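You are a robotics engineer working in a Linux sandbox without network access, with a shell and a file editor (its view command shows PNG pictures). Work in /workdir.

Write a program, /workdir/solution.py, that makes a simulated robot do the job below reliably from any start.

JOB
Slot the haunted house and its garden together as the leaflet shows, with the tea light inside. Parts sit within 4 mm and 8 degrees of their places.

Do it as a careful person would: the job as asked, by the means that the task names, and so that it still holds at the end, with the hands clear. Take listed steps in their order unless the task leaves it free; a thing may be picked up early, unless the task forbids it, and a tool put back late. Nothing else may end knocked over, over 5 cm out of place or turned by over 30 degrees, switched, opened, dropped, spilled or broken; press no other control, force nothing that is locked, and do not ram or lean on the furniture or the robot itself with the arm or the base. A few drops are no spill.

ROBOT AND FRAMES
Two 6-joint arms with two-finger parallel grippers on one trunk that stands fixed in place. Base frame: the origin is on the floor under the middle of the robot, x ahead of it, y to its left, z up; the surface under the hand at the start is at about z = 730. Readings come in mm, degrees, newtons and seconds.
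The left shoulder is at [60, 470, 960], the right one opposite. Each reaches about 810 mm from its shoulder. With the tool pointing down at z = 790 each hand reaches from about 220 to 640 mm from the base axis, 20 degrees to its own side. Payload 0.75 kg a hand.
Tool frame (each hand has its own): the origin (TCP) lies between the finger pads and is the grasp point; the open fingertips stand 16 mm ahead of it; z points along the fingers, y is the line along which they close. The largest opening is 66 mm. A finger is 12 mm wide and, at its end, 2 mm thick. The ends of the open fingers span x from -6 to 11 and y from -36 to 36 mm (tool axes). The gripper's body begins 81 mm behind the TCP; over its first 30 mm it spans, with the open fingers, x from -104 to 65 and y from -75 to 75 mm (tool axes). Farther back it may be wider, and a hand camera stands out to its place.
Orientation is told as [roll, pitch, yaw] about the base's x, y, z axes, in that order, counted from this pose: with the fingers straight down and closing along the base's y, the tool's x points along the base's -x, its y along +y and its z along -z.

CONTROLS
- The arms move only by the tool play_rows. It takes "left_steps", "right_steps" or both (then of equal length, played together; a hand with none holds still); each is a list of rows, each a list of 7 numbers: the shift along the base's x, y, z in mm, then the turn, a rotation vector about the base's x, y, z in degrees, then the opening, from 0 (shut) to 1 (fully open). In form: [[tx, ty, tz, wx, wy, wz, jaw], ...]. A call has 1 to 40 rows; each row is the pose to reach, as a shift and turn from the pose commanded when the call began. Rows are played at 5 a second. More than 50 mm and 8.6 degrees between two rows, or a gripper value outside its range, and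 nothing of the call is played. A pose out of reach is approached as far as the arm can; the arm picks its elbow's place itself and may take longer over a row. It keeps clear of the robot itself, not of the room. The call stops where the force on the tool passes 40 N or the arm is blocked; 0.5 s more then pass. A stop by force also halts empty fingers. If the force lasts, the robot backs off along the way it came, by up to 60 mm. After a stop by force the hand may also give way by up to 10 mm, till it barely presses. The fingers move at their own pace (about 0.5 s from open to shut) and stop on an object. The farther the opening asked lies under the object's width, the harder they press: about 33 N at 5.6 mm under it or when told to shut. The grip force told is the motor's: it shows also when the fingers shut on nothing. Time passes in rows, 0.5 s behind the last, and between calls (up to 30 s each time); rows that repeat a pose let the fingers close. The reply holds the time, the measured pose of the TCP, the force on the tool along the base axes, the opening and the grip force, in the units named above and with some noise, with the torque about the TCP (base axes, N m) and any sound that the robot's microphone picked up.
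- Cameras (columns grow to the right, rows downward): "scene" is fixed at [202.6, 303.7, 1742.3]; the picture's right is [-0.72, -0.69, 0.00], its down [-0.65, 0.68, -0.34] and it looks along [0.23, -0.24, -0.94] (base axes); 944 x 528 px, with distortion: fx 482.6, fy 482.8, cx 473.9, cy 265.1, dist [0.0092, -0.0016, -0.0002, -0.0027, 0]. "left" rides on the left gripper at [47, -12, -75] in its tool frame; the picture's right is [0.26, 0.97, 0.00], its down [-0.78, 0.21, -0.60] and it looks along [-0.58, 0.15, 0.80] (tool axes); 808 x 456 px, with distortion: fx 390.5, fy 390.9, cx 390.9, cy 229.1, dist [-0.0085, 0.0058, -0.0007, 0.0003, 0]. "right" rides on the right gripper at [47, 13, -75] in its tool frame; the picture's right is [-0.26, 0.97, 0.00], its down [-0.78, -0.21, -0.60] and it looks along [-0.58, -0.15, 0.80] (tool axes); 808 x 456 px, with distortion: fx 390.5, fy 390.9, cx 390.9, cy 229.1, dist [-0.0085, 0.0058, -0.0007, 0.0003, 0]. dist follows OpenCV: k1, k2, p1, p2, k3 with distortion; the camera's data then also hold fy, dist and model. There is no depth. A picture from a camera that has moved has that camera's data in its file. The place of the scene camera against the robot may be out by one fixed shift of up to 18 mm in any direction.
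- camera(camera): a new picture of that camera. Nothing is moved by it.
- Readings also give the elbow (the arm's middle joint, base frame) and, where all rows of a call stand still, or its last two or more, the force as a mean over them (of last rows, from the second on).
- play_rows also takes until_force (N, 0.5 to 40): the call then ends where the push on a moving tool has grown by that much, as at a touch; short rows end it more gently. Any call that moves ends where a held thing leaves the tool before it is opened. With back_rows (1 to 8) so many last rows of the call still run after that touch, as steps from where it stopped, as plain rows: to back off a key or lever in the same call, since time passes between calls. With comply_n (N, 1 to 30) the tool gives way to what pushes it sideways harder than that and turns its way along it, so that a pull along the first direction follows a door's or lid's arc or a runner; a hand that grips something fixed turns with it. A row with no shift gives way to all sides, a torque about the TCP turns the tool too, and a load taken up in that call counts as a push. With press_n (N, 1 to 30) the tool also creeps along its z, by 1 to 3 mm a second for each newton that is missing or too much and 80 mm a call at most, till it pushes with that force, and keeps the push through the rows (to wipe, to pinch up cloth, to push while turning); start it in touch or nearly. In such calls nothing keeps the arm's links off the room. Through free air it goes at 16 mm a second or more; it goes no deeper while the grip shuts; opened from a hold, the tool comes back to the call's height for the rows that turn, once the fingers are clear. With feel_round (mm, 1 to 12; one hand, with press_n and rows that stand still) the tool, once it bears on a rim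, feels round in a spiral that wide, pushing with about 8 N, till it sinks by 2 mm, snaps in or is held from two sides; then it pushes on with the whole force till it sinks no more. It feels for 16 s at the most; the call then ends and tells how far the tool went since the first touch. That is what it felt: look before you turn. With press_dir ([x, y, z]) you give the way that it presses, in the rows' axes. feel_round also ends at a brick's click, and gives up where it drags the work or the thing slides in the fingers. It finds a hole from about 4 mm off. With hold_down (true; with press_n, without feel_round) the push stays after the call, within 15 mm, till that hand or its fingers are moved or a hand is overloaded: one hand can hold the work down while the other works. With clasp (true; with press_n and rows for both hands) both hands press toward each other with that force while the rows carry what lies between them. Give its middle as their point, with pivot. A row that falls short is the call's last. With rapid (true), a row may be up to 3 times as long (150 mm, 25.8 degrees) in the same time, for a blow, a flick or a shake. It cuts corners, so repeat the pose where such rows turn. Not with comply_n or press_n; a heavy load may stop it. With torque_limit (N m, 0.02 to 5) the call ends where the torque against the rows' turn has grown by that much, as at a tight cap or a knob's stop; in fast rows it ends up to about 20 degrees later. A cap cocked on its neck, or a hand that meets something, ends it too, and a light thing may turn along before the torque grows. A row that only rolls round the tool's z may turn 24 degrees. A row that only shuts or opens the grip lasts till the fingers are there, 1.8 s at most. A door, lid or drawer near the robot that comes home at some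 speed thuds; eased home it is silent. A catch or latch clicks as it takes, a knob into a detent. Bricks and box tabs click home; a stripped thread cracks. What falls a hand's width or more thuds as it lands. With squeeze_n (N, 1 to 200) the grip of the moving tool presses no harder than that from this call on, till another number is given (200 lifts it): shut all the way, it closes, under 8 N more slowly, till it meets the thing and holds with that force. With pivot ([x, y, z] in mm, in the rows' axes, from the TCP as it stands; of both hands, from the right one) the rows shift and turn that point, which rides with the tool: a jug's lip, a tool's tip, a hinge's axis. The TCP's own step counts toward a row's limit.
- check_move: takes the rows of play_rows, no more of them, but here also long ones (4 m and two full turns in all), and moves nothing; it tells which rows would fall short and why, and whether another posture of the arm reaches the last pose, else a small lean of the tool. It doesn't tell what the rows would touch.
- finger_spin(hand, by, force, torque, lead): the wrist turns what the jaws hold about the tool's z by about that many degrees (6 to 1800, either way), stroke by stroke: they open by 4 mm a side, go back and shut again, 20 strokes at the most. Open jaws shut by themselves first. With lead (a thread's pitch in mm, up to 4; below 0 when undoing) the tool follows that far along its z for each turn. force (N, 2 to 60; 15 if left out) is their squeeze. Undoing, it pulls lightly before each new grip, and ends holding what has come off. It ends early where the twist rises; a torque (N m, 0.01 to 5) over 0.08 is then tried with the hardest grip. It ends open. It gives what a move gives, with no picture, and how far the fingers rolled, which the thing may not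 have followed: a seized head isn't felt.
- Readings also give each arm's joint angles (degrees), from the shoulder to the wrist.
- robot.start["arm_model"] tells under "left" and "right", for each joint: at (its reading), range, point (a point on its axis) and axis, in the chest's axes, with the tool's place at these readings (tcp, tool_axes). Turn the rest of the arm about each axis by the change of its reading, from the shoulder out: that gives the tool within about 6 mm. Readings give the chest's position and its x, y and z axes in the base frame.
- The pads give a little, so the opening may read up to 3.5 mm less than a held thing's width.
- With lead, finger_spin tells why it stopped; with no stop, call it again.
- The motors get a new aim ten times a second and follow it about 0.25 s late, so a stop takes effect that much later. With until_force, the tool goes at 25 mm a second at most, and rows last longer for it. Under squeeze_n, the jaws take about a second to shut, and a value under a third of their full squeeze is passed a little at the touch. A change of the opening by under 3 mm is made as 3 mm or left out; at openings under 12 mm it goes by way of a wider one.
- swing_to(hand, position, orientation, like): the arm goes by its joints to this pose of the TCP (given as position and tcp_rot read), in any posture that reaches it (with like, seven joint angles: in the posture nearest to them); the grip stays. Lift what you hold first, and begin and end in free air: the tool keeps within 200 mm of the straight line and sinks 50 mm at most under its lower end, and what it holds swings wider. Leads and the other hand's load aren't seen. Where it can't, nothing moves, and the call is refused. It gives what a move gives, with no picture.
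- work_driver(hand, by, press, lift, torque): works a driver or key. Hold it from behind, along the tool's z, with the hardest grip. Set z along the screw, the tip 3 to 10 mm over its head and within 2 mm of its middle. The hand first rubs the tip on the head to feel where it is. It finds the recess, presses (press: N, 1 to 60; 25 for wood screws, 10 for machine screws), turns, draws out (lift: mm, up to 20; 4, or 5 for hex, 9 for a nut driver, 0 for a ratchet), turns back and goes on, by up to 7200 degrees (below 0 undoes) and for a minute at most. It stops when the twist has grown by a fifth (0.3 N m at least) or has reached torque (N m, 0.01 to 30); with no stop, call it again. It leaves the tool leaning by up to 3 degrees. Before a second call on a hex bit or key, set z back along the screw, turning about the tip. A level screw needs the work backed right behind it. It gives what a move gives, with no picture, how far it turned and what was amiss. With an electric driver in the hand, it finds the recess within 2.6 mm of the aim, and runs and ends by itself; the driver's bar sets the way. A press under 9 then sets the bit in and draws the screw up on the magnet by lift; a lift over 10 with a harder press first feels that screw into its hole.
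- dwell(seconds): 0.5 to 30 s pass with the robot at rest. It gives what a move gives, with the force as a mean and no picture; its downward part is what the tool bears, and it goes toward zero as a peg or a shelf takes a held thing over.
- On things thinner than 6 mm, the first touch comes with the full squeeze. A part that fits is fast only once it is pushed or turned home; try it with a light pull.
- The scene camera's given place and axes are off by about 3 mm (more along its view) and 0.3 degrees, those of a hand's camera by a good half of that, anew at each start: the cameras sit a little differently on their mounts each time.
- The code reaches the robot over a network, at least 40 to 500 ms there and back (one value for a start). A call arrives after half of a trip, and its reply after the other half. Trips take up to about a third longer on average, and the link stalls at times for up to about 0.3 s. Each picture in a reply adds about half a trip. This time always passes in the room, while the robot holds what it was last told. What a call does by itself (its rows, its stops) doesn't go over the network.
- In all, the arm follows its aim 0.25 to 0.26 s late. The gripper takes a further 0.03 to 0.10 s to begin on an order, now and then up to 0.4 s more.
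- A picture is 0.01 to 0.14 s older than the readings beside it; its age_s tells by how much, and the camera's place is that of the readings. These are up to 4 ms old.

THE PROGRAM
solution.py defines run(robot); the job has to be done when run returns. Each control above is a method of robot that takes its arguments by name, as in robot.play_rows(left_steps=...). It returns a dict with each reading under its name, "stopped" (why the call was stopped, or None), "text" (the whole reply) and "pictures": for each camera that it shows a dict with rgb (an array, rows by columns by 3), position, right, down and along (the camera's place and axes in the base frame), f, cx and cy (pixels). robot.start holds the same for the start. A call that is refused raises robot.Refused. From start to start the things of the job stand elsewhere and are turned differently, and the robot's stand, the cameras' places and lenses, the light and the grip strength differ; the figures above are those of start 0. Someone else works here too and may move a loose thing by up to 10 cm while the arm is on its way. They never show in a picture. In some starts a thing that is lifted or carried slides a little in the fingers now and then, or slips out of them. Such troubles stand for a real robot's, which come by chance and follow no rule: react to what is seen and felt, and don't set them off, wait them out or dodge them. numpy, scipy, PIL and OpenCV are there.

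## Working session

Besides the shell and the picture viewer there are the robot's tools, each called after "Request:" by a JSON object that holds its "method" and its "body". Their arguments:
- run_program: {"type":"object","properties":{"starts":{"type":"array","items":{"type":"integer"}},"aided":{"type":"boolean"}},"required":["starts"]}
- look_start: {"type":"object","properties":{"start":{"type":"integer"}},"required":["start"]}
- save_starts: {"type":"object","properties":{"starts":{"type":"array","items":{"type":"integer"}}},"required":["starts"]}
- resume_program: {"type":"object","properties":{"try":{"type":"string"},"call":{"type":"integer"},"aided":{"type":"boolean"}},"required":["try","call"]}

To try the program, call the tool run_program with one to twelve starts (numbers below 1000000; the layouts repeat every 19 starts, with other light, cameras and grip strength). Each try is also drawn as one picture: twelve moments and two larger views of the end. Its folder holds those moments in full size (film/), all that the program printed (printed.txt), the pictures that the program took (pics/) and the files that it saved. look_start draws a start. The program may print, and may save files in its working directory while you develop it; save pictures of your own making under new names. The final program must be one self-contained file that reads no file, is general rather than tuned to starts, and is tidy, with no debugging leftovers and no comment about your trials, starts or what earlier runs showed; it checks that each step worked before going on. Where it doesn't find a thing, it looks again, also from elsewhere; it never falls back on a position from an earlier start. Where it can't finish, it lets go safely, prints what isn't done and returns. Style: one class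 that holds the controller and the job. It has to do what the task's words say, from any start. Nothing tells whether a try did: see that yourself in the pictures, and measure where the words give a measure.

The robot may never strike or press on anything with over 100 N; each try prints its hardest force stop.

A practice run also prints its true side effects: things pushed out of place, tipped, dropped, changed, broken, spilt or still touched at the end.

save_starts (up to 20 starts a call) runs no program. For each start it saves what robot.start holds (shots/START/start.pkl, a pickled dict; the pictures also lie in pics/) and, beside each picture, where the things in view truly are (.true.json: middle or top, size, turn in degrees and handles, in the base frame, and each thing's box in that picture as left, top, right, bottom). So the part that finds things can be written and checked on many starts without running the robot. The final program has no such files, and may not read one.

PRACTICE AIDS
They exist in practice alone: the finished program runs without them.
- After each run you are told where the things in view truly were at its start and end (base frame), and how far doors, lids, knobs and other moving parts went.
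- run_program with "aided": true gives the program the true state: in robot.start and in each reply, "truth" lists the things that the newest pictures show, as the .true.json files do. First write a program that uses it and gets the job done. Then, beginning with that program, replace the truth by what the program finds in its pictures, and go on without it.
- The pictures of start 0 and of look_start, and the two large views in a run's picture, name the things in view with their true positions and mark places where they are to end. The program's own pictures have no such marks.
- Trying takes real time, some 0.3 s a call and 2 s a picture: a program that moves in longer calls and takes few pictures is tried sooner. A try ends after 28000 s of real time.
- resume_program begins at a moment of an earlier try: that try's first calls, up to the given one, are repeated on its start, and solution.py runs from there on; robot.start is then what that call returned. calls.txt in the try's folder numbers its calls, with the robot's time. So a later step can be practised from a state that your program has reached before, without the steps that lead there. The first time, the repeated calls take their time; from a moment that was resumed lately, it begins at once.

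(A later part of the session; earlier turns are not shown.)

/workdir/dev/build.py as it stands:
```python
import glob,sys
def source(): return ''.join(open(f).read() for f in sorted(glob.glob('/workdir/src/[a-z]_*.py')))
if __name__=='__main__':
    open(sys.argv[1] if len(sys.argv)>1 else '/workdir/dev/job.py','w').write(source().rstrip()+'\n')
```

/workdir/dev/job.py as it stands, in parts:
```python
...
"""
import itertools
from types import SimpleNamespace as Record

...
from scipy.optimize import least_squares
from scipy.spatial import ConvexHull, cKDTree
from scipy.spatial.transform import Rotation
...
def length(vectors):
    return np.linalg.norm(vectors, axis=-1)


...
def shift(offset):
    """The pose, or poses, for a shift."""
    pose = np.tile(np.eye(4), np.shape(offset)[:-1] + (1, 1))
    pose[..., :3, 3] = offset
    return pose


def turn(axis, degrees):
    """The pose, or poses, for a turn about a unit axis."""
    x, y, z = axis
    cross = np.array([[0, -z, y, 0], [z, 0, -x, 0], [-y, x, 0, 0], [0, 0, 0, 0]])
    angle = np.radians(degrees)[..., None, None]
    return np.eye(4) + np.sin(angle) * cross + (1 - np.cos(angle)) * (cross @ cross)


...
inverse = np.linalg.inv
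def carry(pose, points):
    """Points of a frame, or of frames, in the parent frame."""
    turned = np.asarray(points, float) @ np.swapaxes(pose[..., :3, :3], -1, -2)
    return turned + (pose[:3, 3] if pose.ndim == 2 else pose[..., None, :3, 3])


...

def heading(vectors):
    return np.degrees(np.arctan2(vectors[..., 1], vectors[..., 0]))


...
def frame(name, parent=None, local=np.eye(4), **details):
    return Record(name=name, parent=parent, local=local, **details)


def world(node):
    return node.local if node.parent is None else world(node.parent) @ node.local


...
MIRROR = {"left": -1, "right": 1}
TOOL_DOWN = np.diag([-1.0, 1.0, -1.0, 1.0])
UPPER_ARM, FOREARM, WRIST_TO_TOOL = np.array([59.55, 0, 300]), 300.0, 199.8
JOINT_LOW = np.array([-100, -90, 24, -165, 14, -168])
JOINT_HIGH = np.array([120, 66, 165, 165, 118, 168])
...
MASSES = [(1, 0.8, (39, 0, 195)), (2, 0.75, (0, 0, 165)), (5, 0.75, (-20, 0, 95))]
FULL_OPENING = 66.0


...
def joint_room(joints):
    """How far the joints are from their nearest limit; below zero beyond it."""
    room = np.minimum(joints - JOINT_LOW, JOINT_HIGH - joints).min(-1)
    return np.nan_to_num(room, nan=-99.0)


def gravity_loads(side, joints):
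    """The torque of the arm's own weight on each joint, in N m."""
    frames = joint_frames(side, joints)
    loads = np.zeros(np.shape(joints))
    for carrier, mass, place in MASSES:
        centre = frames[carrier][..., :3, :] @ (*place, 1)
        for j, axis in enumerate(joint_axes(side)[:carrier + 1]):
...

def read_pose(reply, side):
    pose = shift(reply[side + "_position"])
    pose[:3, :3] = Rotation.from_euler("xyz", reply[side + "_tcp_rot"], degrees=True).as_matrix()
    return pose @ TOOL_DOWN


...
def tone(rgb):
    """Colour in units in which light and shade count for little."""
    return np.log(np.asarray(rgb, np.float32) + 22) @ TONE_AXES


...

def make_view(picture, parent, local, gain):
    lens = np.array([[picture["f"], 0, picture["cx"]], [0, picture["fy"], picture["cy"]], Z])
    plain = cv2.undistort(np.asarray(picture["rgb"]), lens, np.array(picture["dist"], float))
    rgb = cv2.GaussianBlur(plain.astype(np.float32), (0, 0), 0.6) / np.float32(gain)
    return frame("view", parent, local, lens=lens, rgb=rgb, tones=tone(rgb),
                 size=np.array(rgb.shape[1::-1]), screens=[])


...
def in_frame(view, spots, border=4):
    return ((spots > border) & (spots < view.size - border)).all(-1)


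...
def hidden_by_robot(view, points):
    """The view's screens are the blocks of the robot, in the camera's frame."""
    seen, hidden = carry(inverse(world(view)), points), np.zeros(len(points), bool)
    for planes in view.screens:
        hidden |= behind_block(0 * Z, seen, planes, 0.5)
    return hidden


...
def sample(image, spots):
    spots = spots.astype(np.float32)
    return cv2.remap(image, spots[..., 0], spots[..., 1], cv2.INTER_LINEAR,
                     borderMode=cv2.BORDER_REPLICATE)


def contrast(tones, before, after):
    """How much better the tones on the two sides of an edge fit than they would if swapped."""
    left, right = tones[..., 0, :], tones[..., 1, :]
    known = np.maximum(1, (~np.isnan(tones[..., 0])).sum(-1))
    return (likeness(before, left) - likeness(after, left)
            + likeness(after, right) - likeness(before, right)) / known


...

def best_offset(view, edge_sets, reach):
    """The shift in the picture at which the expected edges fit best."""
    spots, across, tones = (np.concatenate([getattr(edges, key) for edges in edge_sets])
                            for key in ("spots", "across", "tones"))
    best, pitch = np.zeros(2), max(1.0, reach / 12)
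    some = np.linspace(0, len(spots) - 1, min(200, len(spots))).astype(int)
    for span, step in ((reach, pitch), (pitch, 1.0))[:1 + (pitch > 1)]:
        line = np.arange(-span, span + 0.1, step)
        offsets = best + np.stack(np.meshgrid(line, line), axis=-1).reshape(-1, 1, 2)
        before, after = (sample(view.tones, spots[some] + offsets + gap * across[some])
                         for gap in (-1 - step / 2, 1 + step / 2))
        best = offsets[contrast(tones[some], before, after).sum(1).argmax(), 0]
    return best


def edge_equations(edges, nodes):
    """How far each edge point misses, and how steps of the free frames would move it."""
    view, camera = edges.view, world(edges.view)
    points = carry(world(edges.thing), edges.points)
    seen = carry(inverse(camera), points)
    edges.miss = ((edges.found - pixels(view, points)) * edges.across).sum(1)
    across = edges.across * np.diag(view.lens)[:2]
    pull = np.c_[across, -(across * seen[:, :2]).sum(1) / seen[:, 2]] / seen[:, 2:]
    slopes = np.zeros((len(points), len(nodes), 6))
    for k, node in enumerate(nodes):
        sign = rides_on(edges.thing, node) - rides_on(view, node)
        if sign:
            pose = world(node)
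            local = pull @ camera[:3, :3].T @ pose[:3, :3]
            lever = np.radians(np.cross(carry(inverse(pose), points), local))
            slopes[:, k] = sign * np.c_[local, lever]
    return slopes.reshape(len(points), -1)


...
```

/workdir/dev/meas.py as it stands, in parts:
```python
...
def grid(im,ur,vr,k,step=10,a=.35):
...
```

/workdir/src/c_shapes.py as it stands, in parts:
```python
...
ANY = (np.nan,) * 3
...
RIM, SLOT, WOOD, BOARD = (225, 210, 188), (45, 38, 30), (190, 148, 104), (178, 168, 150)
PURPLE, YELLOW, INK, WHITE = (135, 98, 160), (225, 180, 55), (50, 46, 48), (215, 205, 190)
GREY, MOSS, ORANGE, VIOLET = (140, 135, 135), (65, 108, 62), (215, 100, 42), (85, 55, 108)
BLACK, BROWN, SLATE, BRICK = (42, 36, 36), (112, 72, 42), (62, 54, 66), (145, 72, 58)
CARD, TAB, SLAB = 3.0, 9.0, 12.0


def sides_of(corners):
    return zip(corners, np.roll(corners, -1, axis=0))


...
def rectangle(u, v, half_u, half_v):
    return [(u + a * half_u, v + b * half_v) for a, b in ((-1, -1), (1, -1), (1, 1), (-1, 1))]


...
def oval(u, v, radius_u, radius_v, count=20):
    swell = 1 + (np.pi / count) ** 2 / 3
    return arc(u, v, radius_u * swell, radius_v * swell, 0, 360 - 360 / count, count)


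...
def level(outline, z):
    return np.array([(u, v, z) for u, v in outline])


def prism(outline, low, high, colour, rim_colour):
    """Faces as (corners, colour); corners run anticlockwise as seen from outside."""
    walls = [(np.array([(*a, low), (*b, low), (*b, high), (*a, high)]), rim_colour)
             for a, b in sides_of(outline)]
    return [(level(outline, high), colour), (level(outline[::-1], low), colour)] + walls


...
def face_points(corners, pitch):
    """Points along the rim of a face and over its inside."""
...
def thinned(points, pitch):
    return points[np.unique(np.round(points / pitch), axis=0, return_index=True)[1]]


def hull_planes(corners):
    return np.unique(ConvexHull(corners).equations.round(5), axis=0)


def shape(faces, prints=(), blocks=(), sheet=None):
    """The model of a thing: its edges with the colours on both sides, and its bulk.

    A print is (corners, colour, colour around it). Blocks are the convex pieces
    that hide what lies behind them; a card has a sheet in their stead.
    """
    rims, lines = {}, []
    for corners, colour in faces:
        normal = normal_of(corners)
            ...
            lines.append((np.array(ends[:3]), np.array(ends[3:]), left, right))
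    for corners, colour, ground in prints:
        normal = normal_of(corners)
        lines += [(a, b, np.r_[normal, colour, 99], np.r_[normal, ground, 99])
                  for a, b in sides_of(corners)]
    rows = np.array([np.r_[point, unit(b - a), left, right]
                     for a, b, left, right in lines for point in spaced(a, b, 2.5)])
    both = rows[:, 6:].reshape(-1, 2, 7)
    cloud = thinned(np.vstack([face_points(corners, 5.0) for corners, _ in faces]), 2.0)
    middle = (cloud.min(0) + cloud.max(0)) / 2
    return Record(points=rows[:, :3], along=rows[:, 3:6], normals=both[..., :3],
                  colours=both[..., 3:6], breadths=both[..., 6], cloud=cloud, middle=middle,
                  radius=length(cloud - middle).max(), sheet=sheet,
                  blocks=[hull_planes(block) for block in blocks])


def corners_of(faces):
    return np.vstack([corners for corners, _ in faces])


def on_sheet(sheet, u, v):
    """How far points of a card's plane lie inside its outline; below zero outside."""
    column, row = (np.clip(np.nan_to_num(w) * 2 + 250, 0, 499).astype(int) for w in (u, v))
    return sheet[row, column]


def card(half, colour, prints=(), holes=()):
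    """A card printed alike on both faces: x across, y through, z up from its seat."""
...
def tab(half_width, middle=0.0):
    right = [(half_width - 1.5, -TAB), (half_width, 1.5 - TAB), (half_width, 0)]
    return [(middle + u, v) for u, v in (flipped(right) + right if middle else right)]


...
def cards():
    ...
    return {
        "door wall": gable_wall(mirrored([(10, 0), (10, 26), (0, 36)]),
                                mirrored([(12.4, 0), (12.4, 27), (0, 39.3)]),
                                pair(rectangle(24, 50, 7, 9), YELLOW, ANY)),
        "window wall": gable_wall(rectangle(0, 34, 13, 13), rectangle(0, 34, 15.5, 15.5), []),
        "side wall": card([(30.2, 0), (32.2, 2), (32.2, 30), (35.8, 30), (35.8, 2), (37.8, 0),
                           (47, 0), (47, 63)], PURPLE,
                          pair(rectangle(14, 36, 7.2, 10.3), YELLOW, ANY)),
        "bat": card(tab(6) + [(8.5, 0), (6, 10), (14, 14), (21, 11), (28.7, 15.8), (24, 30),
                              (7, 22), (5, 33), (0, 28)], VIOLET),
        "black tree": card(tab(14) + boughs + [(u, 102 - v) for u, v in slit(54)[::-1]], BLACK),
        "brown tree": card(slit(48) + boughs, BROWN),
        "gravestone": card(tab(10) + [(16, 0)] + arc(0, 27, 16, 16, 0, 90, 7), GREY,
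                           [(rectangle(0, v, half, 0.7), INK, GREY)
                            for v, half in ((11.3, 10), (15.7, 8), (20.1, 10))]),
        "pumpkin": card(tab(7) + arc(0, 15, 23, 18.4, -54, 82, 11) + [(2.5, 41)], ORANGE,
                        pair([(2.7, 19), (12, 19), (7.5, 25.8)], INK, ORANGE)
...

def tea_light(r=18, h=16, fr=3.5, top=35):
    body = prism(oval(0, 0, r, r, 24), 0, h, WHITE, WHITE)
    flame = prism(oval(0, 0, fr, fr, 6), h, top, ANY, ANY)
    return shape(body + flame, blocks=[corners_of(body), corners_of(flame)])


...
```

```bash
cd /workdir
python3 - <<'E'
import re
s=open('src/c_shapes.py').read()
i=s.index('def tea_light(');
s=s[:i]+'''def tea_light():
    body = prism(oval(0, 0, 18, 18, 24), 0, 16.5, WHITE, ANY)
    flame = prism(oval(0, 0, 3.5, 3.5, 6), 16.5, 35, ANY, ANY)
    return shape(body + flame, blocks=[corners_of(body), corners_of(flame)])


def roof():
    """x across the ridge, z up from the eaves."""
    section = [(51.9, 0), (54.1, 2.3), (0, 64.3), (0, 59.5)]
    panel = [(carry(turn(X, 90), corners), colour)
             for corners, colour in prism(section, -47.8, 47.8, BOARD, SLATE)]
    del panel[4]
    other = [(carry(turn(Z, 180), corners), colour) for corners, colour in panel]
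    chimney = prism(rectangle(0, 0, 10, 10), 53, 84.4, BRICK, BRICK)
    return shape(panel + other + chimney, [(level(rectangle(0, 0, 6, 1.8), 84.4), SLOT, BRICK)],
                 [corners_of(piece) for piece in (panel, other, chimney)])


def tower():
    faces = prism(rectangle(0, 0, 18, 18), 0, 114, WHITE, ASH)
    faces[1] = faces[1][0], ANY
    windows = [(carry(turn(Z, yaw) @ turn(X, 90), level(rectangle(0, v, 4.8, 8.8), 18)), YELLOW, ANY)
               for v in (45, 88) for yaw in range(0, 360, 90)]
    socket = level(rectangle(0, 0, 15, 15), 114), ANY, WHITE
    return shape(faces, windows + [socket], [corners_of(faces)])


def cap():
    """z up from its seat on the tower."""
    plate = prism(rectangle(0, 0, 22.2, 22.2), 0, 12.4, SLATE, SLATE)
    spire = [(np.array([a, b, (0, 0, 63)]), ORANGE)
             for a, b in sides_of(level(rectangle(0, 0, 20.25, 20.25), 12.4))]
    plug = prism(rectangle(0, 0, 14.5, 14.5), -10, 0, ANY, ANY)
    return shape(plate + spire + plug, blocks=[corners_of(piece) for piece in (plate, spire, plug)])


def leaflet():
    """It leans back along x from its lower edge."""
    page = carry(turn(Y, 30), [(0, 210, 0), (0, -210, 0), (0, -210, 297), (0, 210, 297)])
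    return shape([(page, WHITE)], blocks=[np.vstack([page, page * (1, 1, 0)])])


def box(low, high):
    return np.array(list(itertools.product(*zip(low, high))), float)


def bulk(blocks, pitches):
    """The model of a piece of the robot: convex blocks, and padded points all over them."""
    clouds = [thinned(np.vstack([face_points(block[corners], pitch)
                                 for corners in ConvexHull(block).simplices]), pitch)
              for block, pitch in zip(blocks, pitches)]
    cloud = np.vstack(clouds)
    return Record(blocks=[hull_planes(block) for block in blocks], sheet=None, cloud=cloud,
                  padding=np.repeat(0.3 * np.array(pitches), [len(c) for c in clouds]),
                  **extent(cloud))


@functools.cache
def gripper(side, opening):
    sections = [(16, -4, 9, 2.5), (0, -10, 13, 10), (-22, -20, 22, 20), (-68, -29, 30, 30)]
    finger = np.array([(x, opening / 2 + y, z) for z, low, high, thick in sections
                       for x in (low, high) for y in (0, thick)])
    pieces = [part * (1, sign, 1) for part in (finger[:8], finger[4:]) for sign in (1, -1)]
    lens = 12.5 * MIRROR[side]
    pieces += [box((-38, -77, -100), (32, 77, -66)), box((30, lens - 12, -88), (65, lens + 12, -68)),
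               box((-135, -26, -132), (-38, 26, -95)), box((-32, -36, -232), (32, 36, -100))]
    return bulk(pieces, (4, 4, 9, 9, 16, 12, 16, 20))


FOREARM_BULK = bulk([box((-38, -42, -40), (38, 42, FOREARM))], (35,))


'''
s=s.replace('''    cloud = thinned(np.vstack([face_points(corners, 5.0) for corners, _ in faces]), 2.0)
    middle = (cloud.min(0) + cloud.max(0)) / 2
    return Record(points=rows[:, :3], along=rows[:, 3:6], normals=both[..., :3],
                  colours=both[..., 3:6], breadths=both[..., 6], cloud=cloud, middle=middle,
                  radius=length(cloud - middle).max(), sheet=sheet,
                  blocks=[hull_planes(block) for block in blocks])
''','''    cloud = thinned(np.vstack([face_points(corners, 10.0) for corners, _ in faces]), 6.0)
    return Record(points=rows[:, :3], along=rows[:, 3:6], normals=both[..., :3],
                  colours=both[..., 3:6], breadths=both[..., 6], cloud=cloud, padding=2.0,
                  sheet=sheet, blocks=[hull_planes(block) for block in blocks], **extent(rows[:, :3]))
''')
s=s.replace('''def shape(faces''','''def extent(points):
    middle = (points.min(0) + points.max(0)) / 2
    return dict(middle=middle, radius=length(points - middle).max())


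def shape(faces''')
s=s.replace('''    column, row = (np.clip(np.nan_to_num(w) * 2 + 250, 0, 499).astype(int) for w in (u, v))
    return sheet[row, column]
''','''    place = np.nan_to_num([v, u]) * 2 + 250
    within = np.clip(place, 0, 499)
    return sheet[tuple(within.astype(int))] - np.abs(place - within).max(0) / 2
''')
s=s.replace("BLACK, BROWN, SLATE, BRICK = (42, 36, 36), (112, 72, 42), (62, 54, 66), (145, 72, 58)\n","BLACK, BROWN, SLATE, BRICK = (42, 36, 36), (112, 72, 42), (62, 54, 66), (145, 72, 58)\nASH = (120, 114, 114)\n")
s=s.replace('card(tab(6) + [(8.5','card(tab(5.5) + [(8.5')
open('src/c_shapes.py','w').write(s)
s=open('src/a_geom.py').read()
s=s.replace('import itertools\n','import functools\nimport itertools\n').replace('ConvexHull, cKDTree','ConvexHull')
s=s.replace('''def heading(''','''def grid(*axes):
    return np.stack(np.meshgrid(*axes, indexing="ij"), axis=-1).reshape(-1, len(axes))


def heading(''')
open('src/a_geom.py','w').write(s)
s=open('src/b_arm.py').read()
s=s.replace('''    room = np.minimum(joints - JOINT_LOW, JOINT_HIGH - joints).min(-1)
    return np.nan_to_num(room, nan=-99.0)
''','''    room = np.minimum(joints - JOINT_LOW, JOINT_HIGH - joints).min(-1)
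    short_of_forearm = 95 + 1.2 * np.maximum(0, 150 - np.abs(joints[..., 5])) - joints[..., 4]
    return np.nan_to_num(np.minimum(room, short_of_forearm), nan=-99.0)


def strain(joints):
    """A cost for postures near the limits; infinite beyond them."""
    room = joint_room(joints)
    return np.where(room > 0, (np.maximum(0, 24 - room) / 14) ** 2, np.inf)
''')
s=s.replace('''def read_pose(''','''def joint_lag(side, joints, ways):
    """How far the soft joints rest from their command after moving the given ways (-1 to 1)."""
    loads = gravity_loads(side, joints)
    return SAG * loads - ways * (STICTION + LOAD_STICTION * np.abs(loads))


def read_pose(''')
s=s.replace('''FULL_OPENING = 66.0
''','''SAG, LOAD_STICTION = np.array([[0, 0.15, 0.18, 0.4, 0, 0], [0, 0.1, 0.12, 0, 0, 0]])
STICTION = np.array([0.1, 0.15, 0.15, 0.22, 0.3, 0.2])
FULL_OPENING, FINGERTIP = 66.0, 16.0
''')
open('src/b_arm.py','w').write(s)

s=open('src/d_vision.py').read()
s=s.replace('''def make_view(picture, parent, local, gain):''','''def make_view(picture, pose, gain, robot_bodies):
    """A picture with its camera's frame, and with the blocks of the robot in that frame."""''')
s=s.replace('''    return frame("view", parent, local, lens=lens, rgb=rgb, tones=tone(rgb),
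                 size=np.array(rgb.shape[1::-1]), screens=[])
''','''    return frame("view", None, pose, lens=lens, rgb=rgb, tones=tone(rgb),
                 size=np.array(rgb.shape[1::-1]), screens=screens_for(pose, robot_bodies))


def screens_for(pose, robot_bodies):
    screens = [planes @ inverse(world(body)) @ pose
               for body in robot_bodies for planes in body.shape.blocks]
    return [planes for planes in screens if planes[:, 3].max() > 2]
''')
s=s.replace('''    """The view's screens are the blocks of the robot, in the camera's frame."""
''','')
i=s.index('def best_offset(');j=s.index('def edge_equations')
s=s[:i]+'''def evenly(count, most):
    return np.linspace(0, count - 1, min(most, count)).astype(int)


def edge_scores(view, spots, across, tones, gap):
    """How well edges fit at each of several sets of spots."""
    before, after = (sample(view.tones, spots + side * gap * across) for side in (-1, 1))
    return (contrast(tones, before, after) * in_frame(view, spots)).mean(-1)


def best_offset(view, edge_sets, reach):
    """The shift in the picture at which the expected edges fit best."""
    spots, across, tones = (np.concatenate([getattr(edges, key) for edges in edge_sets])
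                            for key in ("spots", "across", "tones"))
    best, pitch, some = np.zeros(2), max(1.0, reach / 12), evenly(len(spots), 200)
    for span, step in ((reach, pitch), (pitch, 1.0))[:1 + (pitch > 1)]:
        offsets = best + grid(*[np.arange(-span, span + 0.1, step)] * 2)
        scores = edge_scores(view, spots[some] + offsets[:, None], across[some], tones[some],
                             1 + step / 2)
        best = offsets[scores.argmax()]
    return best


'''+s[j:]
open('src/d_vision.py','w').write(s)
E
cat > src/e_space.py <<'E'
# ---------------------------------------------------------- parts and grasps

ROOMY = 60.0


def distance_to(model, points):
    """About how far points of a model's frame lie outside it."""
    points = points.astype(np.float32)
    gaps = [functools.reduce(np.maximum, (points @ plane[:3] + plane[3]
                                          for plane in planes.astype(np.float32)))
            for planes in model.blocks]
    if model.sheet is not None:
        beside = -on_sheet(model.sheet, points[..., 0], points[..., 2])
        gaps.append(np.hypot(np.maximum(np.abs(points[..., 1]) - CARD / 2, 0), np.maximum(beside, 0)))
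    return functools.reduce(np.minimum, gaps)


def gaps_between(model, poses, obstacles, enough=ROOMY):
    """For each pose of a model, its distance from the nearest obstacle, up to enough."""
    gaps = np.full(len(poses), float(enough))
    for obstacle in obstacles:
        relative = inverse(world(obstacle)) @ poses
        middles = carry(relative, model.middle[None])[:, 0]
        near = np.flatnonzero((distance_to(obstacle.shape, middles) < model.radius + gaps) & (gaps > 0))
        for chunk in np.array_split(near, 1 + len(near) // 100) if len(near) else ():
            found = distance_to(obstacle.shape, carry(relative[chunk], model.cloud)) - model.padding
            gaps[chunk] = np.minimum(gaps[chunk], found.min(-1))
    return gaps


def grasps_at(points, yaws, bite):
    """Tool poses all round closing axes that pass through points; the tips reach bite beyond."""
    approach = turn(Y, np.arange(0, 360, 15)) @ TOOL_DOWN @ shift((-2.5, 0, bite - FINGERTIP))
    axes = shift(np.array(points, float))[:, None] @ turn(Z, np.array(yaws, float))
    return (axes[:, :, None] @ approach).reshape(-1, 4, 4)


def card_grasps(model):
    """The grasps by a card's faces that have enough of it between the pads, and their costs."""
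    pitch = max(5.0, model.radius / 7)
    points = grid(np.arange(-10, 11) * pitch, [0], np.arange(-4, 115, pitch))
    grasps = grasps_at(points[on_sheet(model.sheet, points[:, 0], points[:, 2]) > 1], [0], 8)

    def covered(across, along):
        spots = carry(grasps, grid(across, [0], along))
        return (on_sheet(model.sheet, spots[..., 0], spots[..., 2]) > 0).mean(1)

    pads = covered((-2.5, 2.5, 7.5), (-6, -1, 4, 9, 14))
    good = (pads > 0.55) & (covered((-2.5, 2.5, 7.5), (8, 13)) > 0.8) & (covered([2.5], [-26, -34]) == 0)
    centres = carry(grasps, [(2.5, 0, 6)])[:, 0]
    costs = 2 * (1 - pads) + length(centres - model.middle) / 80 + np.abs(centres[:, 0]) / 25
    return grasps[good], costs[good]


def kind(model, turns, width, grasps, costs, key=None):
    """What parts of one kind share. It looks alike after each of so many turns about its z."""
    opening = min(FULL_OPENING, round(width + 16))
    body = [frame("part", shape=model)]
    free = np.min([gaps_between(gripper(side, opening), grasps, body, 8) for side in MIRROR], axis=0) > 5
    return Record(shape=model, turns=turn(Z, np.arange(turns) * 360 / turns), width=width, key=key,
                  opening=opening, grasps=grasps[free], costs=(costs + np.zeros(len(grasps)))[free])


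def kinds():
    def stacked(heights, yaws=(0,), bite=6):
        return grasps_at([(0, 0, z) for z in heights], yaws, bite)

    found = {name: kind(model, 2, CARD, *card_grasps(model)) for name, model in cards().items()}
    found["tea light"] = kind(tea_light(), 24, 36, stacked((10, 12), bite=4), 0)
    found["roof"] = kind(roof(), 2, 20, stacked((74, 78), (0, 90), 8), 0, BRICK)
    found["tower"] = kind(tower(), 4, 36, stacked(range(20, 105, 12), bite=14), 0, YELLOW)
    found["cap"] = kind(cap(), 4, 44.4, stacked((6, 8)), 0, ORANGE)
    return found


def step(name, on, place, yaw, depth):
    """A part, what it is set on, its place there, and how far it slides into that place."""
    return Record(name=name, on=on, place=shift(place) @ turn(Z, yaw), depth=depth)


LEAFLET = [
    step("tea light", "base", (-15, 38, -3), 0, 3),
    step("door wall", "base", (-15, 4, 0), 0, TAB),
    step("window wall", "base", (-15, 72, 0), 0, TAB),
    step("side wall", "base", (-57, 38, 0), 90, 46),
    step("side wall", "base", (27, 38, 0), 90, 46),
    step("roof", "base", (-15, 38, 55.5), 0, 12),
    step("bat", "roof", (0, 0, 84.4), 0, TAB),
    step("tower", "base", (-116, 50, -9), 0, 9),
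    step("cap", "tower", (0, 0, 114), 0, 10),
    step("black tree", "base", (98, 52, 0), 0, TAB),
    step("brown tree", "black tree", (0, 0, 0), 90, 102),
    step("gravestone", "base", (56, -38, 0), 0, TAB),
    step("gravestone", "base", (116, -38, 0), 0, TAB),
    step("pumpkin", "base", (-62, -38, 0), 0, TAB),
    step("ghost", "base", (-118, -38, 0), 0, TAB),
    step("fence", "base", (-95, -82, 0), 0, TAB),
    step("fence", "base", (84, -82, 0), 0, TAB),
]


E
python3 dev/build.py; cd dev; python3 - <<'E'
import time;t=time.time()
from job import *
print(time.time()-t);K=kinds();print(time.time()-t)
for n,k in K.items(): print(n,len(k.grasps),len(k.shape.cloud),round(k.shape.radius))
print(len(gripper('left',19).cloud),len(FOREARM_BULK.cloud),[len(b) for b in gripper('left',19).blocks])
E
```

```text
0.963829755783081
2.1651759147644043
door wall 518 150 76
window wall 532 150 76
side wall 710 81 57
bat 366 36 30
black tree 429 80 57
brown tree 392 78 55
gravestone 806 30 27
pumpkin 776 42 26
ghost 1021 49 35
fence 863 60 45
tea light 48 124 25
roof 22 372 82
tower 135 222 62
cap 28 139 41
735 78 [6, 6, 9, 9, 6, 6, 6, 6]
```

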